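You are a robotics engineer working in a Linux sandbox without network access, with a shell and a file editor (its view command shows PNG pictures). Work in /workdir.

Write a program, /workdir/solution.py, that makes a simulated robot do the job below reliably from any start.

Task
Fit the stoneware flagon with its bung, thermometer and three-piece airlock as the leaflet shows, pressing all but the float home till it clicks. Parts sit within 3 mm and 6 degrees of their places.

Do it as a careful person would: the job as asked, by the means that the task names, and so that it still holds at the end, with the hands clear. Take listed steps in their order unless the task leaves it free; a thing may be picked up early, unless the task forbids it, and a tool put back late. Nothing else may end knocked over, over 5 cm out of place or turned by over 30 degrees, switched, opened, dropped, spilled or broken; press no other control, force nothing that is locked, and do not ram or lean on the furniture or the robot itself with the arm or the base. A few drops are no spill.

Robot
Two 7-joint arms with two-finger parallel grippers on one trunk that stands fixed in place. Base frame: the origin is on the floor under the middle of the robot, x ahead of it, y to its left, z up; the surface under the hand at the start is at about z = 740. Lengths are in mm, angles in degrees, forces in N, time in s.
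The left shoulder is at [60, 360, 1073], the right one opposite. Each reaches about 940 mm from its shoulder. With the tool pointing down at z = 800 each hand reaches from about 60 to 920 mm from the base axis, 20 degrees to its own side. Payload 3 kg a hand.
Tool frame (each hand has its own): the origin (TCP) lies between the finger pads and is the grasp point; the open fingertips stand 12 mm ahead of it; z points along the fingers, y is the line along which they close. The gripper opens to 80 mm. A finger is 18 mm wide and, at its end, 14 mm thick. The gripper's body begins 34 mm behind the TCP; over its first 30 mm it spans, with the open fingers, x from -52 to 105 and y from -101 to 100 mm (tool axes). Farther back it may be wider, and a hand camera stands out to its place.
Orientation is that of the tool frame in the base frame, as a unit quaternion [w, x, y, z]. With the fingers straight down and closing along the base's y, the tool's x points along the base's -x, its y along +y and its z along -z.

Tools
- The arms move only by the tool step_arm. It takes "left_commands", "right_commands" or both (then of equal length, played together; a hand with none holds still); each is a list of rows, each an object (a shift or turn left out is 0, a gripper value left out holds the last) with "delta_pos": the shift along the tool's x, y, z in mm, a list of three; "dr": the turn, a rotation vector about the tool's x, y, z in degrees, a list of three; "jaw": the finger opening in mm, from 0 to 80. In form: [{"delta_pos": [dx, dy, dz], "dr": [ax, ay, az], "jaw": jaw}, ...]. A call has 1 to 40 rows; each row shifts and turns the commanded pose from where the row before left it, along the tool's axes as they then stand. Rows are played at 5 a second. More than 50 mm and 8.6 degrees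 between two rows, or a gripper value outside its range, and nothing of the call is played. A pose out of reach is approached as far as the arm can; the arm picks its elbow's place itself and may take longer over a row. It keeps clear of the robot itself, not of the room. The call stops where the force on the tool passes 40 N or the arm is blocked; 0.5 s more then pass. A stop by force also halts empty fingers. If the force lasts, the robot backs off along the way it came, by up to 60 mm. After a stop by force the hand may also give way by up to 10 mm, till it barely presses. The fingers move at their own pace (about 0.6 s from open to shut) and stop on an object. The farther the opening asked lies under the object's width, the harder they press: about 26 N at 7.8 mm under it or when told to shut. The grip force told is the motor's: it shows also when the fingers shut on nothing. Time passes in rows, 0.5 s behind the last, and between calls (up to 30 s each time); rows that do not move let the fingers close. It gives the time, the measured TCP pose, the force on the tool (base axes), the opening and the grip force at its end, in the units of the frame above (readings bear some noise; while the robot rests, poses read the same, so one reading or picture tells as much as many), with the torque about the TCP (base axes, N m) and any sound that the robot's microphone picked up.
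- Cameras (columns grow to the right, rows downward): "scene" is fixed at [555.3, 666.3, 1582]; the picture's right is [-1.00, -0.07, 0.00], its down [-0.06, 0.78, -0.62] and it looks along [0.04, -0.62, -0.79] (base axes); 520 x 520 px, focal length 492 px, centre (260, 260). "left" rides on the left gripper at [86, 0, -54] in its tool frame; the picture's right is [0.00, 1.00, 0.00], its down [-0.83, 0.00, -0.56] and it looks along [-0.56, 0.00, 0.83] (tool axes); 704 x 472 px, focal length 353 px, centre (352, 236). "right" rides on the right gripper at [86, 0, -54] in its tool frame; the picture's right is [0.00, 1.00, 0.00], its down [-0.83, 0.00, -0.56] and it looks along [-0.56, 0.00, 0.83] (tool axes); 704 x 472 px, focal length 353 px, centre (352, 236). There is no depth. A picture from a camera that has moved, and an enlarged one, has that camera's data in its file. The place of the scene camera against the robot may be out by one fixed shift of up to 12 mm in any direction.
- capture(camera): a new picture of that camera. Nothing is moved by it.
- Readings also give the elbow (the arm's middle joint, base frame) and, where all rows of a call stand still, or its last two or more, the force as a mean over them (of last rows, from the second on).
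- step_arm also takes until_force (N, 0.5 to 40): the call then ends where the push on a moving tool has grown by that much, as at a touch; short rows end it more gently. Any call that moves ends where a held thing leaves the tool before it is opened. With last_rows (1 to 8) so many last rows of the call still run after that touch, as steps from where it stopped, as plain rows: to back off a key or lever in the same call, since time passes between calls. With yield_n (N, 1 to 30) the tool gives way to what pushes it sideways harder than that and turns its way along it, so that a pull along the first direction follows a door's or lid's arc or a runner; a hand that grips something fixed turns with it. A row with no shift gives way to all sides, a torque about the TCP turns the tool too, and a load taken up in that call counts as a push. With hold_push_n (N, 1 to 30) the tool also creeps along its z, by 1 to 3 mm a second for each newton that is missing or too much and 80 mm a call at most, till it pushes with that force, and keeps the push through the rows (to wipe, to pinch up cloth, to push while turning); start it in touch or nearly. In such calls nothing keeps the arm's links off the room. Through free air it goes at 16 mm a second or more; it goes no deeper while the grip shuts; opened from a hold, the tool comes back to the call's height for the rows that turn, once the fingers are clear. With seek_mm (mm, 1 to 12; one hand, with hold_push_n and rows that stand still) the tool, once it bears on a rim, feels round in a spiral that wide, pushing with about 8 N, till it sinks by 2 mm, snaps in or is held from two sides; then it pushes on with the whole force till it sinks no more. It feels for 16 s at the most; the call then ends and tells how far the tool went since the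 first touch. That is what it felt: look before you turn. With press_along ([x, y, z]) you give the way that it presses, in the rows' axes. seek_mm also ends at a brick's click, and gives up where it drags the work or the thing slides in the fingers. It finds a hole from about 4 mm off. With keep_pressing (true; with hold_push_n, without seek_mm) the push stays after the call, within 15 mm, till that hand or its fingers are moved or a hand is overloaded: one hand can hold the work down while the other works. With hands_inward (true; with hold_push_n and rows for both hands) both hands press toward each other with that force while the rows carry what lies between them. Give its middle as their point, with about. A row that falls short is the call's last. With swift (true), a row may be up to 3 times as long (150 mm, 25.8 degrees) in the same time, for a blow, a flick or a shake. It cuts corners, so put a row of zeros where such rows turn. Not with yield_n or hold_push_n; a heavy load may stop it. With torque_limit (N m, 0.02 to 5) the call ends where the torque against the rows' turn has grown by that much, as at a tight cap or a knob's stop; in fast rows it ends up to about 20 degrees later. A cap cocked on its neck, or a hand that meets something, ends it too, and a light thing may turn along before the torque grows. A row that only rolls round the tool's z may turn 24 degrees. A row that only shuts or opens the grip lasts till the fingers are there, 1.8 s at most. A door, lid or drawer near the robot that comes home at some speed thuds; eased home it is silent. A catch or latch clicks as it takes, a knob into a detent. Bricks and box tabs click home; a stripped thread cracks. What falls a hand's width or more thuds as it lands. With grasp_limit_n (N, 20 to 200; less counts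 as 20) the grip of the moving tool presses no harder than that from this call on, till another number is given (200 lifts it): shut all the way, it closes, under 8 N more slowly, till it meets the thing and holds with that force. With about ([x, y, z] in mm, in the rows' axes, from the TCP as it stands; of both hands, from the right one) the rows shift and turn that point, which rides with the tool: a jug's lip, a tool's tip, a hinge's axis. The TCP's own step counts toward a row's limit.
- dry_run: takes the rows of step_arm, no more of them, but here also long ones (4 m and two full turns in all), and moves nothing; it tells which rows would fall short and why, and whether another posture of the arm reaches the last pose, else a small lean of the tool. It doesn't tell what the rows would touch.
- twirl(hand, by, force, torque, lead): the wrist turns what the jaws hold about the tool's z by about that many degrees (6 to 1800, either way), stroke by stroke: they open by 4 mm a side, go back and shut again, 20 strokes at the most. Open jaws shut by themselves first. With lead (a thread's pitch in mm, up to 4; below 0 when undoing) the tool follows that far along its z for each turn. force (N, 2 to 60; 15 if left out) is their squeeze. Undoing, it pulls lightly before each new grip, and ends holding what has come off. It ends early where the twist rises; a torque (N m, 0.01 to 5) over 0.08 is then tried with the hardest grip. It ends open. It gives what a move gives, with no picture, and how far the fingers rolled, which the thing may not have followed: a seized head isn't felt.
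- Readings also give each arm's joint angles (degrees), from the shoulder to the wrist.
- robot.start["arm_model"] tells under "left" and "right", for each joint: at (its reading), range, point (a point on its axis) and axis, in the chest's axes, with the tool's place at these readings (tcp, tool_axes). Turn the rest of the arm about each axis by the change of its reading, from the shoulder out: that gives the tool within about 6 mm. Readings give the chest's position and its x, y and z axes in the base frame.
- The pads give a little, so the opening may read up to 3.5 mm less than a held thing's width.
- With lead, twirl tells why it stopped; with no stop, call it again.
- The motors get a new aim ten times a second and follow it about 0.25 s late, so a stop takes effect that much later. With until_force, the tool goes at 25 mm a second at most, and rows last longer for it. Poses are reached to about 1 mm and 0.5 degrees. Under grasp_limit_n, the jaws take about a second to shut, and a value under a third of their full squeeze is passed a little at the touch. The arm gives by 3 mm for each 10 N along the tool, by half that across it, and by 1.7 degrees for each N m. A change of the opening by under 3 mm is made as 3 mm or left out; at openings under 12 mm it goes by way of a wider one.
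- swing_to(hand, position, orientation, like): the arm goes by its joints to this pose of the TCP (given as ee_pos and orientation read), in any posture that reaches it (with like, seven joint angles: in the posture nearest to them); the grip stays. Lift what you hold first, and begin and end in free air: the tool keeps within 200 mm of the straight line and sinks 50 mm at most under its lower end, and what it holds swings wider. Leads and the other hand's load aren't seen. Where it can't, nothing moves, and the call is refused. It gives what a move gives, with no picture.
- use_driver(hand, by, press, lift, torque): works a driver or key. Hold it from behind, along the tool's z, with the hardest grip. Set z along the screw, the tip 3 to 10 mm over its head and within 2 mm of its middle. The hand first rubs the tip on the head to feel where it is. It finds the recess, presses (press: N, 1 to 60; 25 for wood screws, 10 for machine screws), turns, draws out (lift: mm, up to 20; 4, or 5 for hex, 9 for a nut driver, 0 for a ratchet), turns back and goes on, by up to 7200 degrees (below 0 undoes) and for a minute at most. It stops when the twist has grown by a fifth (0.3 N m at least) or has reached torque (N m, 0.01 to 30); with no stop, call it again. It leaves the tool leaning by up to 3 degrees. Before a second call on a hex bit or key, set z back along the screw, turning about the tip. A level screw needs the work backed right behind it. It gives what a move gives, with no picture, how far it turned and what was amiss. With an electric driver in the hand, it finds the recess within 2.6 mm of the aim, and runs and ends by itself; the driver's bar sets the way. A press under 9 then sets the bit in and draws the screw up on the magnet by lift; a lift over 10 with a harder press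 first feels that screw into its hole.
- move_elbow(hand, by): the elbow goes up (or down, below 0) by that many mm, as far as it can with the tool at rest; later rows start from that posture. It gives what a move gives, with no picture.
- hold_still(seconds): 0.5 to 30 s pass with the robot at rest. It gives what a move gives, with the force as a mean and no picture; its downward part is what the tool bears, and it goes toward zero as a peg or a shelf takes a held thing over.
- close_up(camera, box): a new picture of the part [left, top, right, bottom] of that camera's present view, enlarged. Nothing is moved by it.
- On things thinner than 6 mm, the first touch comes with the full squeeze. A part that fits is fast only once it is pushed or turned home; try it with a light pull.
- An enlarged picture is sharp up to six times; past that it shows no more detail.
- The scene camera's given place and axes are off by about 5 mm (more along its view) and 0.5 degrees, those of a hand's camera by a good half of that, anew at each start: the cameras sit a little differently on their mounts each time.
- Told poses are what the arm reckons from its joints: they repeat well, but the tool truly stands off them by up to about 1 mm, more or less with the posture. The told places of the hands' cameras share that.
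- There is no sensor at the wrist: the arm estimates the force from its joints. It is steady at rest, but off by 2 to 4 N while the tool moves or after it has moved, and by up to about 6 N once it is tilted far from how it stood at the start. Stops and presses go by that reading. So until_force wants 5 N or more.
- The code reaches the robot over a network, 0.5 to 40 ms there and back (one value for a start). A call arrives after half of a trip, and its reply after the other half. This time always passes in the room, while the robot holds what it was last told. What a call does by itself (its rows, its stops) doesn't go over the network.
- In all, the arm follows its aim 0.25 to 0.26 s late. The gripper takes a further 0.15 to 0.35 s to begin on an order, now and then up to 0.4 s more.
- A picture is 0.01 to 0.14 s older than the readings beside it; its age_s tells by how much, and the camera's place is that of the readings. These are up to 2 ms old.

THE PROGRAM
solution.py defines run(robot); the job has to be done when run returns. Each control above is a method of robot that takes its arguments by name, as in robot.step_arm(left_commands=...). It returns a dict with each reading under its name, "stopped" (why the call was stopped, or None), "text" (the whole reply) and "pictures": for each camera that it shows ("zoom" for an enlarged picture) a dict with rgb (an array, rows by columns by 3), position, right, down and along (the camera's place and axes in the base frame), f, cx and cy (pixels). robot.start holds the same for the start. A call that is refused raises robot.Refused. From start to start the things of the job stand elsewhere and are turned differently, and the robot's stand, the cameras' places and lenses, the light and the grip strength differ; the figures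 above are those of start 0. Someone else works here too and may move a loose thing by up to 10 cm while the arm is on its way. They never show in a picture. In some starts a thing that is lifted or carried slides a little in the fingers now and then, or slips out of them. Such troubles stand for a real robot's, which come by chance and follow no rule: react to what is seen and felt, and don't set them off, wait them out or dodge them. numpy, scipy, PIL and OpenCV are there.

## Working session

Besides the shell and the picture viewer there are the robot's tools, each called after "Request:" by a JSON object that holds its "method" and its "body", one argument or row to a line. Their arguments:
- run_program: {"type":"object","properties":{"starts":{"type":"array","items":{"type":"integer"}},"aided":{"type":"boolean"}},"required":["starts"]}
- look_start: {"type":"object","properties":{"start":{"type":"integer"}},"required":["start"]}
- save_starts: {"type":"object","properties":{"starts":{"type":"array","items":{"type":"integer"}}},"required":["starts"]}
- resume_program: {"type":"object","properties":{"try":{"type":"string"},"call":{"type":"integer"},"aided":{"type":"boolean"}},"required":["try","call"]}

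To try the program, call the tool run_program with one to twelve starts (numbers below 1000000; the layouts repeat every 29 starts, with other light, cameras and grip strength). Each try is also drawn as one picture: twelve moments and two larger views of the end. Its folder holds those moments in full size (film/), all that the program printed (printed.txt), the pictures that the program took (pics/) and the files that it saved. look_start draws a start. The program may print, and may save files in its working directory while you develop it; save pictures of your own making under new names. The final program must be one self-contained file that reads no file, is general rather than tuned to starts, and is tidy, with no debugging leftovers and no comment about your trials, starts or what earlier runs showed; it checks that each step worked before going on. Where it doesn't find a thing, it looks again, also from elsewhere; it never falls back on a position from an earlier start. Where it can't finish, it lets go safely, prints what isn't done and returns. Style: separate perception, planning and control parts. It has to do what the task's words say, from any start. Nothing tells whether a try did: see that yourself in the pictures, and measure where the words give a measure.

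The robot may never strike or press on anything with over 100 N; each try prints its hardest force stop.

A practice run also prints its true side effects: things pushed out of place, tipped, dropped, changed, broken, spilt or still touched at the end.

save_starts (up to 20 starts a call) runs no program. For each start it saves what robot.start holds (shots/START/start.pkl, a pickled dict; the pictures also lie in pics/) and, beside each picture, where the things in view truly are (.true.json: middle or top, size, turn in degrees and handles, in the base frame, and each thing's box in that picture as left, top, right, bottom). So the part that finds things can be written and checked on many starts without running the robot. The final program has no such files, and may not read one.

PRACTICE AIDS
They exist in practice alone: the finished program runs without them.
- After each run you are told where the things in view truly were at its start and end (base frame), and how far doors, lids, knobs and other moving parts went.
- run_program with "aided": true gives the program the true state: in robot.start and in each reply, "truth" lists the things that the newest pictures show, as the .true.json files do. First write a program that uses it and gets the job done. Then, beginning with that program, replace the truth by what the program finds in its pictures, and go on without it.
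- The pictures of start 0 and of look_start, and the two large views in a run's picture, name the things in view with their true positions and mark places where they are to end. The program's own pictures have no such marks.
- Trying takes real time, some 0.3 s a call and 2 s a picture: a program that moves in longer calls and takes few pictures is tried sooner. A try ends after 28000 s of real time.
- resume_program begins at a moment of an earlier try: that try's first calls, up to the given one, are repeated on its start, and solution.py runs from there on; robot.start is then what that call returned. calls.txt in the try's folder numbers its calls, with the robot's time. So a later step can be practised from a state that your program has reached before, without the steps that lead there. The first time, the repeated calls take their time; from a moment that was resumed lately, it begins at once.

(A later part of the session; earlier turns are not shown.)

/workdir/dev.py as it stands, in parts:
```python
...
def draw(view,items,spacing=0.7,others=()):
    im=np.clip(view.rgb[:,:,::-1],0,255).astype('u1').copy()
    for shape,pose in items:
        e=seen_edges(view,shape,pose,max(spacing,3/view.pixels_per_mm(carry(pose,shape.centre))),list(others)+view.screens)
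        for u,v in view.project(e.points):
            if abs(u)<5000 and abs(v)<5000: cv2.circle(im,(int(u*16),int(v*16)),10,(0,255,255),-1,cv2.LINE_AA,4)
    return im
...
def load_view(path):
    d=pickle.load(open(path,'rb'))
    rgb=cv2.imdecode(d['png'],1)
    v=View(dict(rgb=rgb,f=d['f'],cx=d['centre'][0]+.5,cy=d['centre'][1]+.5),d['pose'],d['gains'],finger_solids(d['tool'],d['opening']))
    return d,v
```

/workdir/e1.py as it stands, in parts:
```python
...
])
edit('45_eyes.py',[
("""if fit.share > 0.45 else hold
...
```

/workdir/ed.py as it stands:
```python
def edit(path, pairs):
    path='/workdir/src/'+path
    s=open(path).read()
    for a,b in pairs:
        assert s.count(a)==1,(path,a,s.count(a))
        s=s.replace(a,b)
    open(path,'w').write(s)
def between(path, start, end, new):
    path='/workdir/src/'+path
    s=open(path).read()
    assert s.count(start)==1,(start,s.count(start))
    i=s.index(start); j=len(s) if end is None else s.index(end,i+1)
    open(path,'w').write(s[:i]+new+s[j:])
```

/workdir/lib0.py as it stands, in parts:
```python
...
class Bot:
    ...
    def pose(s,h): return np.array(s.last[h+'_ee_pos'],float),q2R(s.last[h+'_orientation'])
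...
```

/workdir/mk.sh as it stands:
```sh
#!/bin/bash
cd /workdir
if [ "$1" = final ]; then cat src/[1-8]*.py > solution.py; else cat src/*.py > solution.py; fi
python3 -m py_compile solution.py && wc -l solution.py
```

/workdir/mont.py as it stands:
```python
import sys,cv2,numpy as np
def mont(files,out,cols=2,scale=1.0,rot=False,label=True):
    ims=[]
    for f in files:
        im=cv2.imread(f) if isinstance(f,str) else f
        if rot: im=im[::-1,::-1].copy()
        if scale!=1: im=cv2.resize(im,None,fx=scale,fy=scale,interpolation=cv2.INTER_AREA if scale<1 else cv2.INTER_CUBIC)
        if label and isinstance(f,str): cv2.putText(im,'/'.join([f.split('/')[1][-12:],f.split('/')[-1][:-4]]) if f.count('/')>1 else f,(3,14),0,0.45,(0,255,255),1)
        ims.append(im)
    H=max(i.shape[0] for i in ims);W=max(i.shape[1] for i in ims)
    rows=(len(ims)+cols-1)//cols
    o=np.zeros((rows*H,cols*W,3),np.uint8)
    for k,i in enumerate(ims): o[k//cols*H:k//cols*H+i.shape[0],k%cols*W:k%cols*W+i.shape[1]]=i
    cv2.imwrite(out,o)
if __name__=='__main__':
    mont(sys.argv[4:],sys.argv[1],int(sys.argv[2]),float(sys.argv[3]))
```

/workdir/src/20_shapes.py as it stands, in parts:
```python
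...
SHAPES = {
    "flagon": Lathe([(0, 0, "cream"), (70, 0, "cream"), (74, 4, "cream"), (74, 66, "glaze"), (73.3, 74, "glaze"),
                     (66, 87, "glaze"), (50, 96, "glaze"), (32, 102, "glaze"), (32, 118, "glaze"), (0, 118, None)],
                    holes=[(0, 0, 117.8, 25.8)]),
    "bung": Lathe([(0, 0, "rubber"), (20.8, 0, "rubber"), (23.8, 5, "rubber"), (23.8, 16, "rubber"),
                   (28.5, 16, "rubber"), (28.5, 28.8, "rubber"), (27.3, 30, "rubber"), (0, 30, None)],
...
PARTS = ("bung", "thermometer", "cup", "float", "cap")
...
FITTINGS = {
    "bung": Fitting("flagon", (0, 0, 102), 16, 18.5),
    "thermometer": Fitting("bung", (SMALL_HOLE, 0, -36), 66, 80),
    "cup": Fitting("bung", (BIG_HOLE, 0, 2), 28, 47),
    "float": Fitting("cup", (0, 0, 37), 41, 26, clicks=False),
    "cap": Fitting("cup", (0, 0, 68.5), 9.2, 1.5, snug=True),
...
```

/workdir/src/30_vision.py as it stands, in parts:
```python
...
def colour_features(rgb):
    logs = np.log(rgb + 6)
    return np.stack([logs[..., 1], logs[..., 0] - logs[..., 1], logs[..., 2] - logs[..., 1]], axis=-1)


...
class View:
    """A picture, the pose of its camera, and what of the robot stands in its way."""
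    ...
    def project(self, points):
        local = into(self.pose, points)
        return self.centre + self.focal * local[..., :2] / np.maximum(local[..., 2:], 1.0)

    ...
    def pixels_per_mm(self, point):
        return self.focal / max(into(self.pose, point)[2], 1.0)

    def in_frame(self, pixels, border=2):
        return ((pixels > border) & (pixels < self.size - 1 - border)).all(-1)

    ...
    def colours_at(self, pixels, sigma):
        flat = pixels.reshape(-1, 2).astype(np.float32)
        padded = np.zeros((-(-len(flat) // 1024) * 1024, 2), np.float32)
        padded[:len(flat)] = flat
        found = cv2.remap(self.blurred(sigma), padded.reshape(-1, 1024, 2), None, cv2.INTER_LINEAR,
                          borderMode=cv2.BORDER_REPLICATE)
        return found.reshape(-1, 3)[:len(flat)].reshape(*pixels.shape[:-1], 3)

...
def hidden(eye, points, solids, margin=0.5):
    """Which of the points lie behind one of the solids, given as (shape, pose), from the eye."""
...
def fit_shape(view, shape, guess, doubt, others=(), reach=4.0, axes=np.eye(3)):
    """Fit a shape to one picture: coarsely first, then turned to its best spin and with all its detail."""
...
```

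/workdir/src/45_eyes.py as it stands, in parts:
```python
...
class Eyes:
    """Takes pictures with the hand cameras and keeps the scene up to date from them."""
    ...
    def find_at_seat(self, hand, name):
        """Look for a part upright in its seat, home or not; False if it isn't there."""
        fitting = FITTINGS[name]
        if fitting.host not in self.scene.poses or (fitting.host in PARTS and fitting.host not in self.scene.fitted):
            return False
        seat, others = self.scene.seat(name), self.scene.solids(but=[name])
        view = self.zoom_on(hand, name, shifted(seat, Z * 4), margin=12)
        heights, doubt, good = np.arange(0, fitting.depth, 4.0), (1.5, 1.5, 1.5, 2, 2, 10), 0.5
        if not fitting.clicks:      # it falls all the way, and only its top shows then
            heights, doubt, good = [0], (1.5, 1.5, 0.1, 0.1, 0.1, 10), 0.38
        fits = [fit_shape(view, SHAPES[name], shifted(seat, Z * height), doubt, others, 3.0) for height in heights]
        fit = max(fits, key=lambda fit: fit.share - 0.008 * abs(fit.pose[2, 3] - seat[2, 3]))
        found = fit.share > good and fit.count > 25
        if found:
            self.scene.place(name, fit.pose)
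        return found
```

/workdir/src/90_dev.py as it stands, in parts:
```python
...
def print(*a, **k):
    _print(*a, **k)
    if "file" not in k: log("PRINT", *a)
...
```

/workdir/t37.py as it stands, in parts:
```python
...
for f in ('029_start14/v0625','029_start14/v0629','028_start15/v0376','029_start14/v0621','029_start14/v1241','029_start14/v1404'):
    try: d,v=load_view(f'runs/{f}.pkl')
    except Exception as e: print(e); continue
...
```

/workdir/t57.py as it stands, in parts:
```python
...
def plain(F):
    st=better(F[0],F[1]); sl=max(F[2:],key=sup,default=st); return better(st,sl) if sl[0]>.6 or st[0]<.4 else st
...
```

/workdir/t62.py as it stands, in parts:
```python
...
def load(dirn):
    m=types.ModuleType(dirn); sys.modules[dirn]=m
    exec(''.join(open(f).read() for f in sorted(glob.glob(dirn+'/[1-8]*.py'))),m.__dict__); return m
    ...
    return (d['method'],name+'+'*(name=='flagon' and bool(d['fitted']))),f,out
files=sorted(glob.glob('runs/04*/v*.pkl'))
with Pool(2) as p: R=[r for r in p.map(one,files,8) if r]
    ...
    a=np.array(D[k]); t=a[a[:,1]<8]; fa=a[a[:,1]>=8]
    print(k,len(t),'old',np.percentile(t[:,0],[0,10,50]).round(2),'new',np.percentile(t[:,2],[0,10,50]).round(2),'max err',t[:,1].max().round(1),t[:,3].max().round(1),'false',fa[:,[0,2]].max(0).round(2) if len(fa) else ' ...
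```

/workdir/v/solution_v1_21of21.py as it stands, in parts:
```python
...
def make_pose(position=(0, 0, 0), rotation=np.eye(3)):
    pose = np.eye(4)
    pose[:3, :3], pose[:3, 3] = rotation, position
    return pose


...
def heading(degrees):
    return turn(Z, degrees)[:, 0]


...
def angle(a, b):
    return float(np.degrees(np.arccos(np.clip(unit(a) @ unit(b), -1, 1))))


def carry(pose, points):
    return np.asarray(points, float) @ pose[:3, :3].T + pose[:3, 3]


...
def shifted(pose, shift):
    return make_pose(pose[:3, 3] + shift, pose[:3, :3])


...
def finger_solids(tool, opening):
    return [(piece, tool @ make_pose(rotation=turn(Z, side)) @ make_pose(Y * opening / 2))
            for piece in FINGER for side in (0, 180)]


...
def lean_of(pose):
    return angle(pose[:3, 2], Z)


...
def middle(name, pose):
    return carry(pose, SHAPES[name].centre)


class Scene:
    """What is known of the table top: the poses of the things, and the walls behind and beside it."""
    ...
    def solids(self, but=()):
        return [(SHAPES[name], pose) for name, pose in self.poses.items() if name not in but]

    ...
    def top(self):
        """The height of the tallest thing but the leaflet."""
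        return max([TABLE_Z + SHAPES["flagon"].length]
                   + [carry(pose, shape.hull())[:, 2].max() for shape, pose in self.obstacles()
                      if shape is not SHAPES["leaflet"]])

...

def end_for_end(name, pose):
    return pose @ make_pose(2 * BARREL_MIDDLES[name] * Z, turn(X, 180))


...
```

View /workdir/v/t63.png

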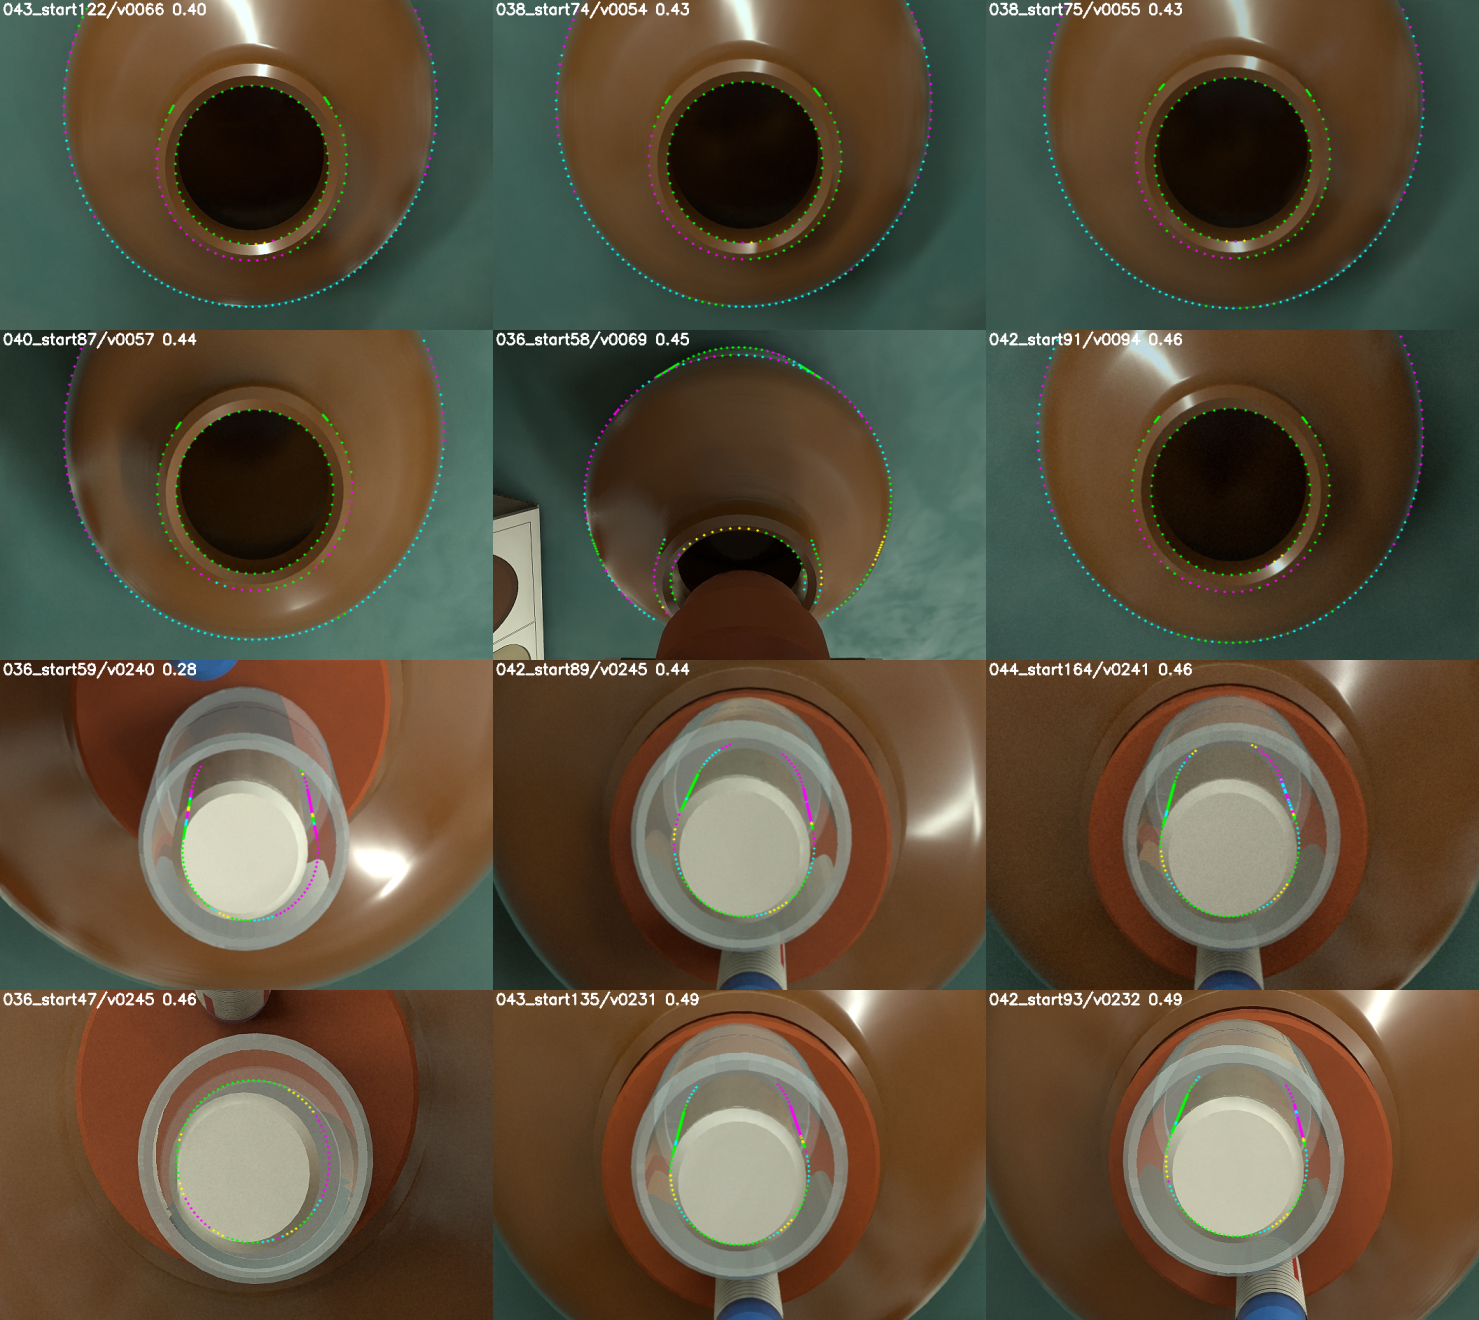

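```bash
cd /workdir && cat > t64.py <<'EOF'
from dev import *
from multiprocessing import Pool
def one(f):
    d=pickle.load(open(f,'rb'))
    if not (d['name']=='float' and d['method']=='find_at_seat') and not(d['name']=='flagon' and d['fitted'][-1:]==['cup']): return None
    d,v=load_view(f); sh=SHAPES['float']; T=d['truth']
    if 'cup' not in T or 'cup' not in d['poses']: return None
    v.screens+=[(SHAPES[n],d['tool']@h) for n,h in d['grips'].values()]
    others=[(SHAPES[k],p) for k,p in d['poses'].items() if k!='float']
    seat=d['poses']['cup']@make_pose(FITTINGS['float'].seat)
    there='float' in T and np.linalg.norm(np.array(T['float']['centre'])-T['cup']['centre']-17*Z)<8
    fits=[fit_shape(v,sh,seat,(1.5,1.5,.1,l,l,10),others,3.) for l in (.1,2,4)]
    off=np.array(T['float']['centre'])-T['cup']['centre'] if there else np.zeros(3)
    return there,f[5:-4],T['float']['tilt'] if there else 0,off,[x.share*(x.count>25) for x in fits],[lean_of(x.pose) for x in fits]
files=[f for f in sorted(glob.glob('runs/0[34]*/v*.pkl')) if f[5:8]>='033']
with Pool(2) as p: R=[r for r in p.map(one,files,8) if r]
T=[r for r in R if r[0]]; F=[r for r in R if not r[0]]
print(Counter(r[2] for r in T),'max offset',max(np.hypot(*r[3][:2]) for r in T))
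for r in sorted(T,key=lambda r:r[4][0])[:14]: print(r[1],r[2],r[3],np.array(r[4]),np.array(r[5]))
print('true',len(T),np.percentile([r[4] for r in T],[0,5,20,50],axis=0).T); print('empty cup',len(F),np.percentile([r[4] for r in F],[50,90,100],axis=0).T)
EOF
python3 t64.py
```

```text
Counter({0: 63}) max offset 3.0
036_start59/v0240 0 [ 1.  2. 17.] [0.28 0.55 0.65] [0.01 4.11 7.98]
042_start89/v0245 0 [ 2.  1. 17.] [0.44 0.7  0.7 ] [0.01 2.06 2.06]
044_start164/v0241 0 [ 2. -1. 17.] [0.46 0.72 0.71] [0.   2.03 2.04]
036_start47/v0245 0 [-2. -2. 17.] [0.46 0.46 0.46] [0.   0.17 0.46]
043_start135/v0231 0 [ 2.  0. 17.] [0.49 0.72 0.73] [0.01 2.14 2.15]
042_start93/v0232 0 [ 1.  0. 17.] [0.49 0.71 0.93] [ 0.01  1.24 10.09]
043_start131/v0244 0 [ 0.  0. 17.] [0.51 0.71 0.71] [0.01 1.58 1.63]
033_start30/v0251 0 [ 0.  2. 17.] [0.51 0.51 0.52] [0.   0.52 1.44]
036_start44/v0266 0 [ 2.  1. 17.] [0.52 0.71 0.7 ] [0.   2.03 2.03]
038_start73/v0242 0 [ 2.  0. 17.] [0.52 0.77 0.77] [0.01 2.41 2.43]
044_start153/v0219 0 [-2. -1. 17.] [0.53 0.73 0.92] [ 0.02  1.95 10.88]
034_start37/v0245 0 [ 1.  2. 17.] [0.54 0.76 0.76] [0.02 2.41 2.46]
038_start72/v0227 0 [-1. -2. 17.] [0.56 0.57 0.69] [0.   0.55 2.82]
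038_start66/v0251 0 [ 0.  1. 17.] [0.61 0.71 0.72] [0.   1.58 3.35]
true 63 [[0.28 0.46 0.58 0.91]
 [0.46 0.58 0.73 0.83]
 [0.46 0.65 0.75 0.86]]
empty cup 127 [[0.16 0.43 0.62]
 [0.18 0.49 0.67]
 [0.17 0.79 0.82]]
```

```bash
cd /workdir && cat >> t64.py <<'EOF'
ims=[]
for r in sorted(F,key=lambda r:-r[4][0])[:24:2]:
    d,v=load_view('runs/'+r[1]+'.pkl'); v.screens+=[(SHAPES[n],d['tool']@h) for n,h in d['grips'].values()]
    others=[(SHAPES[k],p) for k,p in d['poses'].items() if k!='float']
    fit=fit_shape(v,SHAPES['float'],d['poses']['cup']@make_pose(FITTINGS['float'].seat),(1.5,1.5,.1,.1,.1,10),others,3.)
    im=draw(v,[(SHAPES['float'],fit.pose)],others=others); cv2.putText(im,f'{r[1]} {fit.share:.2f} n{fit.count}',(4,24),0,.9,(255,255,255),2); ims.append(im)
mont(ims,'v/t64.png',4,.55)
EOF
python3 t64.py | tail -1
```

```text
 [0.17 0.79 0.82]]
```

View /workdir/v/t64.png

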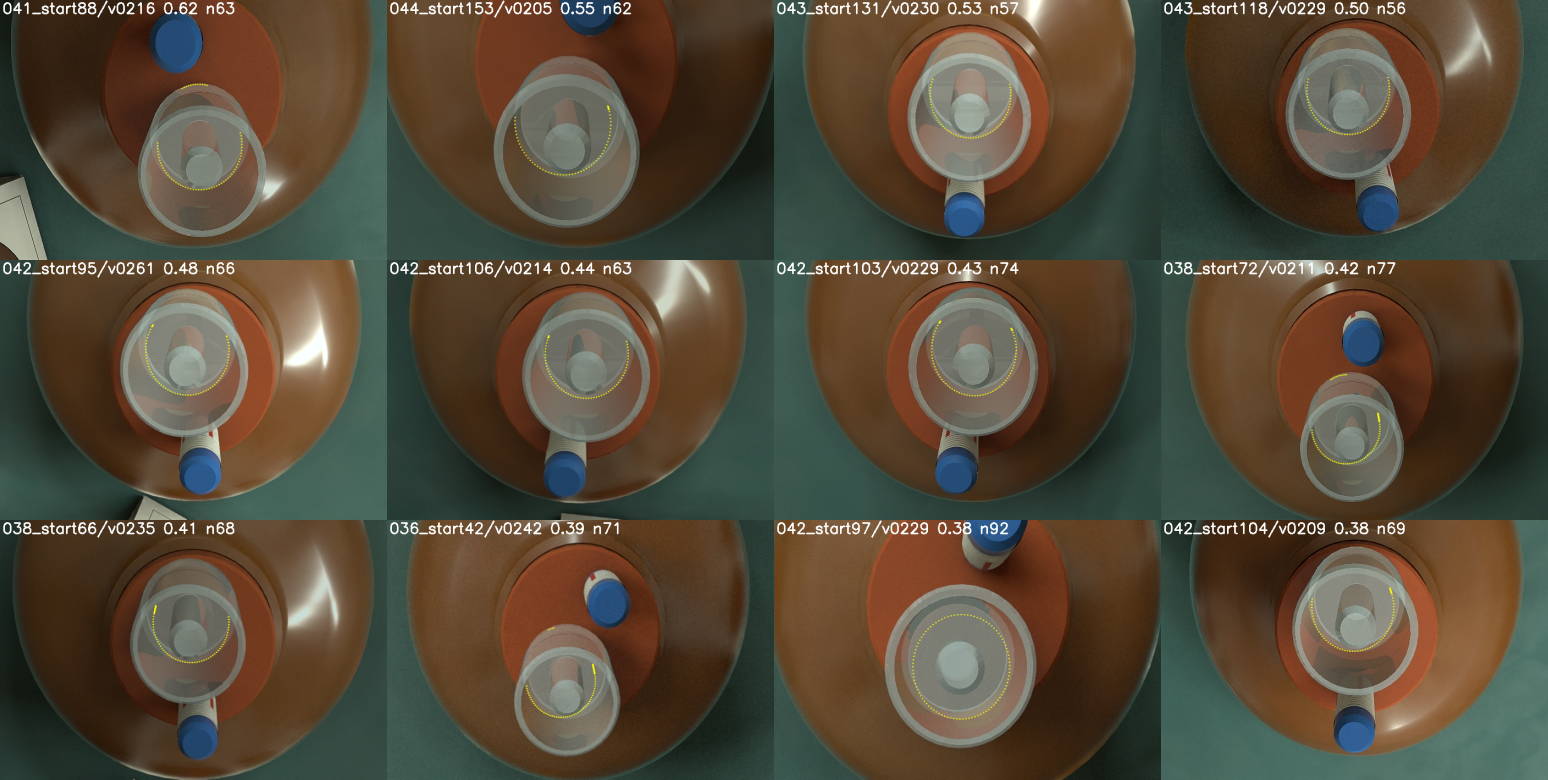

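```bash
cd /workdir && cat > t65.py <<'EOF'
from dev import *
from multiprocessing import Pool
def unevenness(view,pose,radius,height,q):
    disc=np.array([share*radius*heading(phi)+height*Z for share in (0.25,0.5,0.75,1) for phi in range(0,360,20)])
    features=colour_features(view.colours_at(view.project(carry(pose,disc)),0.4*view.pixels_per_mm(pose[:3,3])))
    return np.percentile(np.linalg.norm(features-np.median(features,axis=0),axis=1),q)
def prep(f):
    d,v=load_view(f); v.screens+=[(SHAPES[n],d['tool']@h) for n,h in d['grips'].values()]
    others=[(SHAPES[k],p) for k,p in d['poses'].items() if k not in('float','cap')]
    seat=d['poses']['cup']@make_pose(FITTINGS['float'].seat)
    return d,v,others,seat
def one(f):
    d=pickle.load(open(f,'rb')); T=d['truth']
    if d['method']=='measure_hold' or 'cup' not in T or 'cup' not in d['poses'] or abs(T['cup']['centre'][2]-883)>2: return None
    if 'cap' in T and np.linalg.norm(np.array(T['cap']['centre'])-T['cup']['centre'])<45: return None
    if d['method']=='confirm' and d['name']!='flagon': return None
    d,v,others,seat=prep(f); sh=SHAPES['float']; top=carry(seat,[Z*37.7+8*heading(k) for k in range(0,360,30)])
    if not v.in_frame(v.project(top)).all() or hidden(v.eye,top,v.screens,1.).any(): return None
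    there='float' in d['fitted'] or (d['name']=='float' and 'float' in T and np.linalg.norm(np.array(T['float']['centre'])-T['cup']['centre']-17*Z)<8)
    fits=[fit_shape(v,sh,seat,(1.5,1.5,.1,l,l,10),others,3.) for l in (.1,2)]
    w=v.eye-top.mean(0)
    return there,f[5:-4],np.array([np.linalg.norm(w),angle(w,Z)]+[x.share*(x.count>25) for x in fits]+[unevenness(v,x.pose,7.,37.7,q) for q in (75,90) for x in fits])
if __name__=='__main__':
    files=[f for f in sorted(glob.glob('runs/0[234]*/v*.pkl')) if f[5:8]>='024']
    with Pool(2) as p: R=[r for r in p.map(one,files,8) if r]
    pickle.dump(R,open('v/t65.pkl','wb'))
    np.set_printoptions(precision=3)
    for there in (True,False):
        for lo,hi in ((0,20),(20,40),(40,55),(55,100)):
            a=np.array([r[2] for r in R if r[0]==there and lo<=r[2][1]<hi])
            if len(a): print(there,lo,hi,len(a),'dist',np.percentile(a[:,0],[0,100]).round()); print(np.percentile(a[:,2:],[0,5,50,95,100],axis=0).T)
EOF
time python3 t65.py
```

```text
True 0 20 128 dist [128. 261.]
[[0.28  0.468 0.874 0.955 0.966]
 [0.38  0.522 0.767 0.958 1.   ]
 [0.001 0.003 0.006 0.016 0.039]
 [0.001 0.003 0.006 0.016 0.039]
 [0.003 0.005 0.008 0.022 0.081]
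 [0.003 0.005 0.009 0.022 0.081]]
True 20 40 96 dist [132. 317.]
[[0.543 0.697 0.937 1.    1.   ]
 [0.585 0.659 0.944 1.    1.   ]
 [0.003 0.004 0.006 0.03  0.056]
 [0.003 0.004 0.006 0.03  0.056]
 [0.004 0.006 0.008 0.045 0.083]
 [0.004 0.006 0.008 0.046 0.083]]
True 40 55 39 dist [113. 442.]
[[0.881 0.92  0.964 1.    1.   ]
 [0.896 0.92  0.964 1.    1.   ]
 [0.003 0.003 0.009 0.157 0.169]
 [0.003 0.003 0.009 0.157 0.163]
 [0.004 0.004 0.012 0.244 0.302]
 [0.004 0.004 0.012 0.241 0.29 ]]
True 55 100 63 dist [107. 518.]
[[0.    0.919 0.965 1.    1.   ]
 [0.    0.92  0.966 1.    1.   ]
 [0.004 0.004 0.007 0.159 0.249]
 [0.003 0.004 0.007 0.162 0.223]
 [0.005 0.005 0.009 0.211 0.627]
 [0.005 0.005 0.009 0.212 0.62 ]]
False 0 20 74 dist [ 85. 220.]
[[0.096 0.132 0.366 0.552 0.646]
 [0.122 0.229 0.38  0.596 0.667]
 [0.116 0.133 0.155 0.181 0.195]
 [0.115 0.133 0.154 0.178 0.188]
 [0.142 0.163 0.192 0.247 0.658]
 [0.142 0.16  0.191 0.23  0.535]]
False 20 40 28 dist [134. 218.]
[[0.    0.004 0.064 0.193 0.294]
 [0.    0.016 0.072 0.178 0.25 ]
 [0.089 0.099 0.148 0.326 0.418]
 [0.092 0.098 0.139 0.353 0.417]
 [0.119 0.132 0.216 0.35  0.435]
 [0.118 0.131 0.215 0.376 0.434]]
False 40 55 61 dist [ 94. 184.]
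[[0.    0.015 0.05  0.154 0.219]
 [0.    0.    0.053 0.152 0.25 ]
 [0.029 0.041 0.152 0.247 0.288]
 [0.029 0.039 0.158 0.247 0.286]
 [0.051 0.087 0.221 0.296 0.406]
 [0.051 0.083 0.225 0.296 0.412]]
False 55 100 36 dist [100. 186.]
[[0.    0.013 0.073 0.159 0.172]
 [0.    0.013 0.073 0.163 0.182]
 [0.04  0.044 0.15  0.246 0.334]
 [0.041 0.045 0.147 0.242 0.332]
 [0.057 0.07  0.196 0.302 0.39 ]
 [0.07  0.075 0.196 0.304 0.39 ]]
real	0m25.043s
user	0m44.661s
sys	0m4.221s
```

```bash
cd /workdir && grep -n "def bore_shade" -B2 -A8 src/*.py | head -5; python3 - <<'EOF'
from ed import *
import subprocess
f=subprocess.check_output("grep -l 'def bore_shade' src/*.py",shell=True,text=True).strip()[4:]
edit(f,[('''def end_for_end(name, pose):''','''def has_plain_top(view, shape, pose):
    """Whether the picture shows one even colour across the middle of a part's upper end."""
    disc = [share * shape.radius * heading(phi) + shape.length * Z
            for share in np.arange(1, 5) / 6 for phi in range(0, 360, 20)]
    features = colour_features(view.colours_at(view.project(carry(pose, disc)), 0.4 * view.pixels_per_mm(pose[:3, 3])))
    return np.percentile(np.linalg.norm(features - np.median(features, axis=0), axis=1), 75) < 0.08


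def end_for_end(name, pose):''')])
edit('45_eyes.py',[('''(1.5, 1.5, 0.1, 0.1, 0.1, 10), 0.38''','''(1.5, 1.5, 0.1, 0.1, 0.1, 10), 0.3'''),
('''        found = fit.share > good and fit.count > 25
''','''        found = fit.share > good and fit.count > 25
        if not fitting.clicks:      # the empty cup's floor has a like outline, but with the tube standing in it
            found = found and has_plain_top(view, SHAPES[name], fit.pose)
''')])
edit('20_shapes.py',[('(73.3, 74, "glaze")','(72.7, 74, "glaze")'),('(66, 87, "glaze")','(65.6, 87, "glaze")')])
EOF
cat > t66.py <<'EOF'
import glob,pickle,types,sys,numpy as np,cv2,collections
from multiprocessing import Pool
def load(dirn):
    m=types.ModuleType(dirn); sys.modules[dirn]=m
    exec(''.join(open(f).read() for f in sorted(glob.glob(dirn+'/[1-8]*.py'))),m.__dict__); return m
OLD,NEW=load('src_bak6'),load('src')
def at_seat(M,d,name):
    v=M.View(dict(rgb=cv2.imdecode(d['png'],1),f=d['f'],cx=d['centre'][0]+.5,cy=d['centre'][1]+.5),d['pose'],d['gains'],M.finger_solids(d['tool'],d['opening']))
    v.screens+=[(M.SHAPES[n],d['tool']@h) for n,h in d['grips'].values()]
    sc=M.Scene(); sc.poses={k:p for k,p in d['poses'].items() if k!=name}; sc.fitted=d['fitted']
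    e=M.Eyes.__new__(M.Eyes); e.scene=sc; e.zoom_on=lambda *a,**k:v
    shares=[]; plain=M.fit_shape
    def spy(*a,**k):
        f=plain(*a,**k); shares.append(f.share*(f.count>25)); return f
    M.fit_shape=spy
    try: found=e.find_at_seat('left',name)
    finally: M.fit_shape=plain
    return [found,max(shares+[0])]
def one(f):
    d=pickle.load(open(f,'rb')); T=d['truth']
    if not(d['method']=='find_at_seat' or d['name']=='flagon') or len(d['fitted'])==5 or 'flagon' not in d['poses'] or not T: return None
    name=NEW.PARTS[len(d['fitted'])]; sc=NEW.Scene(); sc.poses=d['poses']
    off=np.array(T[name]['centre'])-NEW.middle(name,sc.seat(name)) if name in T else np.full(3,999.)
    there=np.hypot(*off[:2])<6 and abs(off[2])<NEW.FITTINGS[name].depth
    return (name,bool(there)),f,at_seat(OLD,d,name)+at_seat(NEW,d,name)
files=[f for f in sorted(glob.glob('runs/0[34]*/v*.pkl')) if f[5:8]>='033']
with Pool(2) as p: R=[r for r in p.map(one,files,8) if r]
D=collections.defaultdict(list)
for k,f,o in R:
    D[k].append(o)
    if o[2]!=k[1]: print('WRONG',k,f,np.round(o,2))
for k in sorted(D):
    a=np.array(D[k],float); q=[0,5,50] if k[1] else [50,95,100]
    print(k,len(a),'old found',a[:,0].sum(),np.percentile(a[:,1],q).round(2),'new found',a[:,2].sum(),np.percentile(a[:,3],q).round(2))
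EOF
time python3 t66.py
```

```text
src/40_scene.py-204-
src/40_scene.py-205-
src/40_scene.py:206:def bore_shade(view, pose, radius):
src/40_scene.py-207-    """How much darker than its rim the picture shows the far side of a bore in a part's lower end."""
src/40_scene.py-208-    radial = np.array([heading(bearing(into(pose, view.eye)) + degrees) for degrees in range(70, 291, 10)])
WRONG ('thermometer', False) runs/033_start30/v0116.pkl [1.   0.59 1.   0.59]
WRONG ('thermometer', False) runs/034_start34/v0139.pkl [1.   0.52 1.   0.52]
WRONG ('thermometer', False) runs/034_start40/v0104.pkl [1.   0.61 1.   0.61]
WRONG ('thermometer', False) runs/034_start45/v0103.pkl [1.   0.51 1.   0.51]
WRONG ('float', True) runs/036_start59/v0240.pkl [0.   0.28 0.   0.28]
WRONG ('thermometer', False) runs/038_start69/v0113.pkl [1.   0.61 1.   0.61]
WRONG ('cap', True) runs/038_start70/v0342.pkl [0.  0.4 0.  0.4]
WRONG ('thermometer', False) runs/042_start103/v0134.pkl [1.   0.55 1.   0.55]
('bung', False) 128 old found 0.0 [0.19 0.32 0.44] new found 0.0 [0.19 0.32 0.44]
('bung', True) 62 old found 62.0 [0.86 0.87 0.96] new found 62.0 [0.86 0.87 0.96]
('cap', False) 354 old found 0.0 [0.09 0.23 0.4 ] new found 0.0 [0.08 0.2  0.42]
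('cap', True) 62 old found 61.0 [0.4  0.89 0.97] new found 61.0 [0.4  0.89 0.97]
('cup', False) 64 old found 0.0 [0.07 0.13 0.15] new found 0.0 [0.07 0.13 0.15]
('cup', True) 62 old found 62.0 [0.59 0.63 0.7 ] new found 62.0 [0.59 0.63 0.7 ]
('float', False) 127 old found 21.0 [0.16 0.5  0.62] new found 0.0 [0.16 0.5  0.62]
('float', True) 63 old found 62.0 [0.28 0.46 0.91] new found 62.0 [0.28 0.46 0.91]
('thermometer', False) 131 old found 6.0 [0.22 0.51 0.61] new found 6.0 [0.22 0.51 0.61]
('thermometer', True) 64 old found 64.0 [0.72 0.73 0.85] new found 64.0 [0.72 0.73 0.85]
real	4m19.465s
user	8m22.819s
sys	0m11.589s
```

```bash
cd /workdir && cat > t67.py <<'EOF'
from dev import *
ims=[]
for f,name in [(x,'thermometer') for x in '033_start30/v0116 034_start34/v0139 034_start40/v0104 034_start45/v0103 038_start69/v0113 042_start103/v0134'.split()]+[('038_start70/v0342','cap')]:
    d,v=load_view(f'runs/{f}.pkl'); v.screens+=[(SHAPES[n],d['tool']@h) for n,h in d['grips'].values()]
    sc=Scene(); sc.poses={k:p for k,p in d['poses'].items() if k!=name}; seat=sc.seat(name)
    fits=[fit_shape(v,SHAPES[name],shifted(seat,Z*h),(1.5,1.5,1.5,2,2,10),sc.solids(),3.) for h in np.arange(0,FITTINGS[name].depth,4.)]
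    fit=max(fits,key=lambda fit: fit.share-.008*abs(fit.pose[2,3]-seat[2,3]))
    im=draw(v,[(SHAPES[name],fit.pose)],others=sc.solids()); cv2.putText(im,f'{f} {fit.share:.2f} n{fit.count} h{fit.pose[2,3]-seat[2,3]:.0f}',(4,24),0,.9,(255,255,255),2); ims.append(im)
mont(ims,'v/t67.png',4,.55)
EOF
python3 t67.py
```

```text
(no output)
```

View /workdir/v/t67.png

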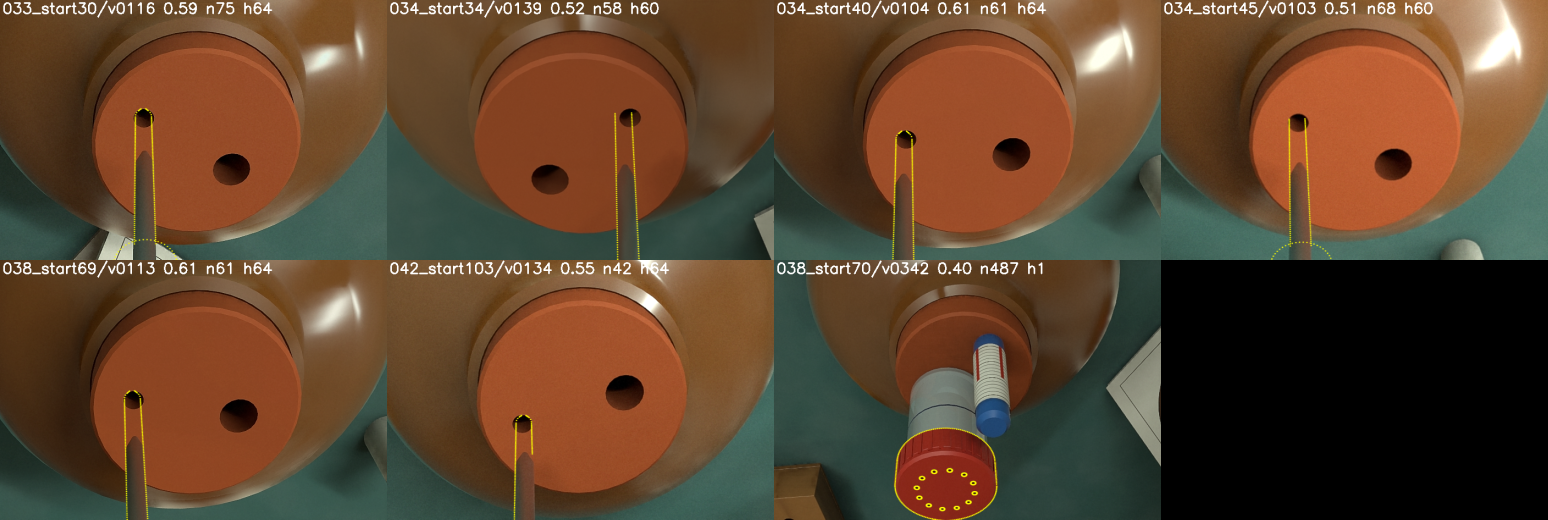

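```bash
cd /workdir && sed -e "s/if name not in d\['truth'\] or .*: return None/if name not in d['truth'] or name!='flagon' or d['fitted']: return None/" -e "s#runs/04\*/v\*.pkl#runs/0[34][0-9]*/v*.pkl#" -e "s/'false',/'mean err',t[:,1].mean().round(2),t[:,3].mean().round(2),'false',/" t62.py > t68.py && python3 t68.py && python3 t58.py | cut -c1-50 && ./mk.sh final && awk 'length>120' solution.py && diff v/solution_v1_21of21.py solution.py
```

```text
('confirm', 'flagon') 159 old [0.33 0.41 0.54] new [0.44 0.59 0.71] max err 2.0 2.4 mean err 0.77 0.8 false [0.03 0.03]
{'left': array([0.91, 0.94, 0.88], dtype=float32),
033 cap 0.76 202 [807.51 -32.42 740.01] 0 ev>.15 1
040 cap 0.8 209 [803.25 -30.5  739.99] 0 ev>.15 1.
046 cap 0.75 213 [805.01 -31.49 740.01] 0 ev>.15 1
062 cap 0.82 213 [800.97 -34.04 740.  ] 0 ev>.15 1
091 flagon 0.69 212 [467.56  21.02 739.98] 0 ev>.1
099 flagon 0.42 353 [467.    20.25 740.  ] 0 ev>.1
106 flagon 0.69 211 [467.15  21.24 739.99] 0 ev>.1
150 flagon 0.69 212 [466.35  20.88 739.99] 0 ev>.1
154 flagon 0.56 318 [466.07  20.72 740.01] 0 ev>.1
2016 solution.py
204c204
<         """The centre and the edges of each opening that faces the eye."""
---
>         """The centre and the edges of each opening that faces the eye and looks wide enough to be made out."""
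207c207,208
<             if radius * unit(eye - centre)[2] * np.sign(centre[2] - self.centre[2]) < 0.3 * spacing:
---
>             half_width = radius * unit(eye - centre)[2] * np.sign(centre[2] - self.centre[2])
>             if half_width < max(0.3 * spacing, np.linalg.norm(eye - centre) / 480):
317,318c318,319
<     "flagon": Lathe([(0, 0, "cream"), (70, 0, "cream"), (74, 4, "cream"), (74, 66, "glaze"), (73.3, 74, "glaze"),
<                      (66, 87, "glaze"), (50, 96, "glaze"), (32, 102, "glaze"), (32, 118, "glaze"), (0, 118, None)],
---
>     "flagon": Lathe([(0, 0, "cream"), (70, 0, "cream"), (74, 4, "cream"), (74, 66, "glaze"), (72.7, 74, "glaze"),
>                      (65.6, 87, "glaze"), (50, 96, "glaze"), (32, 102, "glaze"), (32, 118, "glaze"), (0, 118, None)],
651c652,653
<             limits.append(np.full(len(found), max(0.3, 1.2 / scale)))
---
>             spread = np.linalg.norm(edges.points.std(axis=0))   # the camera's errors grow with the thing's size
>             limits.append(np.full(len(found), max(0.3, 1.2 / scale, spread / 100)))
910a913,920
> def has_plain_top(view, shape, pose):
>     """Whether the picture shows one even colour across the middle of a part's upper end."""
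>     disc = [share * shape.radius * heading(phi) + shape.length * Z
>             for share in np.arange(1, 5) / 6 for phi in range(0, 360, 20)]
>     features = colour_features(view.colours_at(view.project(carry(pose, disc)), 0.4 * view.pixels_per_mm(pose[:3, 3])))
>     return np.percentile(np.linalg.norm(features - np.median(features, axis=0), axis=1), 75) < 0.08
> 
> 
1119c1129
<             heights, doubt, good = [0], (1.5, 1.5, 0.1, 0.1, 0.1, 10), 0.38
---
>             heights, doubt, good = [0], (1.5, 1.5, 0.1, 0.1, 0.1, 10), 0.3
1122a1133,1134
>         if not fitting.clicks:      # the empty cup's floor has a like outline, but with the tube standing in it
>             found = found and has_plain_top(view, SHAPES[name], fit.pose)
```

```bash
cd /workdir && cat >> t68.py <<'EOF'
for k,f,o in sorted(R,key=lambda r:-abs(r[2][3]-r[2][1])*(r[2][1]<8))[:6]: print(f,np.round(o,2))
EOF
python3 t68.py
```

```text
('confirm', 'flagon') 159 old [0.33 0.41 0.54] new [0.44 0.59 0.71] max err 2.0 2.4 mean err 0.77 0.8 false [0.03 0.03]
runs/036_start58/v0065.pkl [0.33 1.54 0.71 1.03]
runs/040_start99/v0056.pkl [0.36 0.11 0.81 0.57]
runs/042_start104/v0059.pkl [0.68 1.22 0.78 1.58]
runs/038_start72/v0052.pkl [0.4  0.5  0.7  0.86]
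runs/034_start46/v0071.pkl [0.5  1.34 0.67 1.69]
runs/030_start9/v0050.pkl [0.46 0.47 0.63 0.83]
```

Request:
{"method": "run_program", "body": {
  "starts": [13013,14014],
  "aided": false
}}

```text
start 13013: the program ran to its end; ended at 343 s after 278 calls; force stops 0; side effects: none; picture: runs/048_start13013/film.png
truly, at the start (base frame, mm): stoneware flagon middle [656.0, 131.0, 799.0], turned -107.0 degrees; airlock float middle [842.0, 106.0, 759.0], turned -36.0 degrees; two-hole bung middle [614.0, 277.0, 755.0], turned -69.0 degrees; thermometer middle [672.0, -190.0, 800.0], turned -124.0 degrees; airlock cup middle [587.0, -92.0, 756.0], turned -129.0 degrees; airlock cap middle [631.0, -15.0, 747.0], turned -152.0 degrees; oak block middle [692.0, -159.0, 758.0], turned -124.0 degrees; leaflet middle [858.0, 471.0, 873.0], turned -110.0 degrees
truly, at the end (base frame, mm): stoneware flagon middle [656.0, 131.0, 799.0], turned -107.0 degrees; airlock float middle [653.0, 119.0, 900.0], turned -54.0 degrees; two-hole bung middle [656.0, 131.0, 857.0], turned 78.0 degrees; thermometer middle [660.0, 147.0, 863.0], turned -138.0 degrees; airlock cup middle [653.0, 119.0, 883.0], turned -148.0 degrees; airlock cap middle [653.0, 119.0, 919.0], turned -167.0 degrees
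All parts are fitted.

start 14014: the program ran to its end; ended at 401 s after 313 calls; force stops 0; side effects: none; picture: runs/048_start14014/film.png
truly, at the start (base frame, mm): stoneware flagon middle [719.0, 209.0, 799.0], turned 7.0 degrees; airlock float middle [691.0, -214.0, 759.0], turned 172.0 degrees; two-hole bung middle [502.0, 20.0, 755.0], turned 83.0 degrees; thermometer middle [762.0, -315.0, 800.0], turned -103.0 degrees; airlock cup middle [705.0, -467.0, 756.0], turned -1.0 degrees; airlock cap middle [561.0, 231.0, 747.0], turned 14.0 degrees; oak block middle [769.0, -279.0, 758.0], turned -103.0 degrees
truly, at the end (base frame, mm): stoneware flagon middle [718.0, 209.0, 799.0], turned 7.0 degrees; airlock float middle [715.0, 199.0, 900.0], turned 157.0 degrees; two-hole bung middle [718.0, 209.0, 857.0], turned 77.0 degrees; thermometer middle [722.0, 226.0, 863.0], turned -109.0 degrees; airlock cup middle [716.0, 198.0, 883.0], turned 64.0 degrees; airlock cap middle [716.0, 198.0, 919.0], turned -37.0 degrees
bung: the bung is no longer under the fingers
cup: the cup slipped out of the fingers
All parts are fitted.
```

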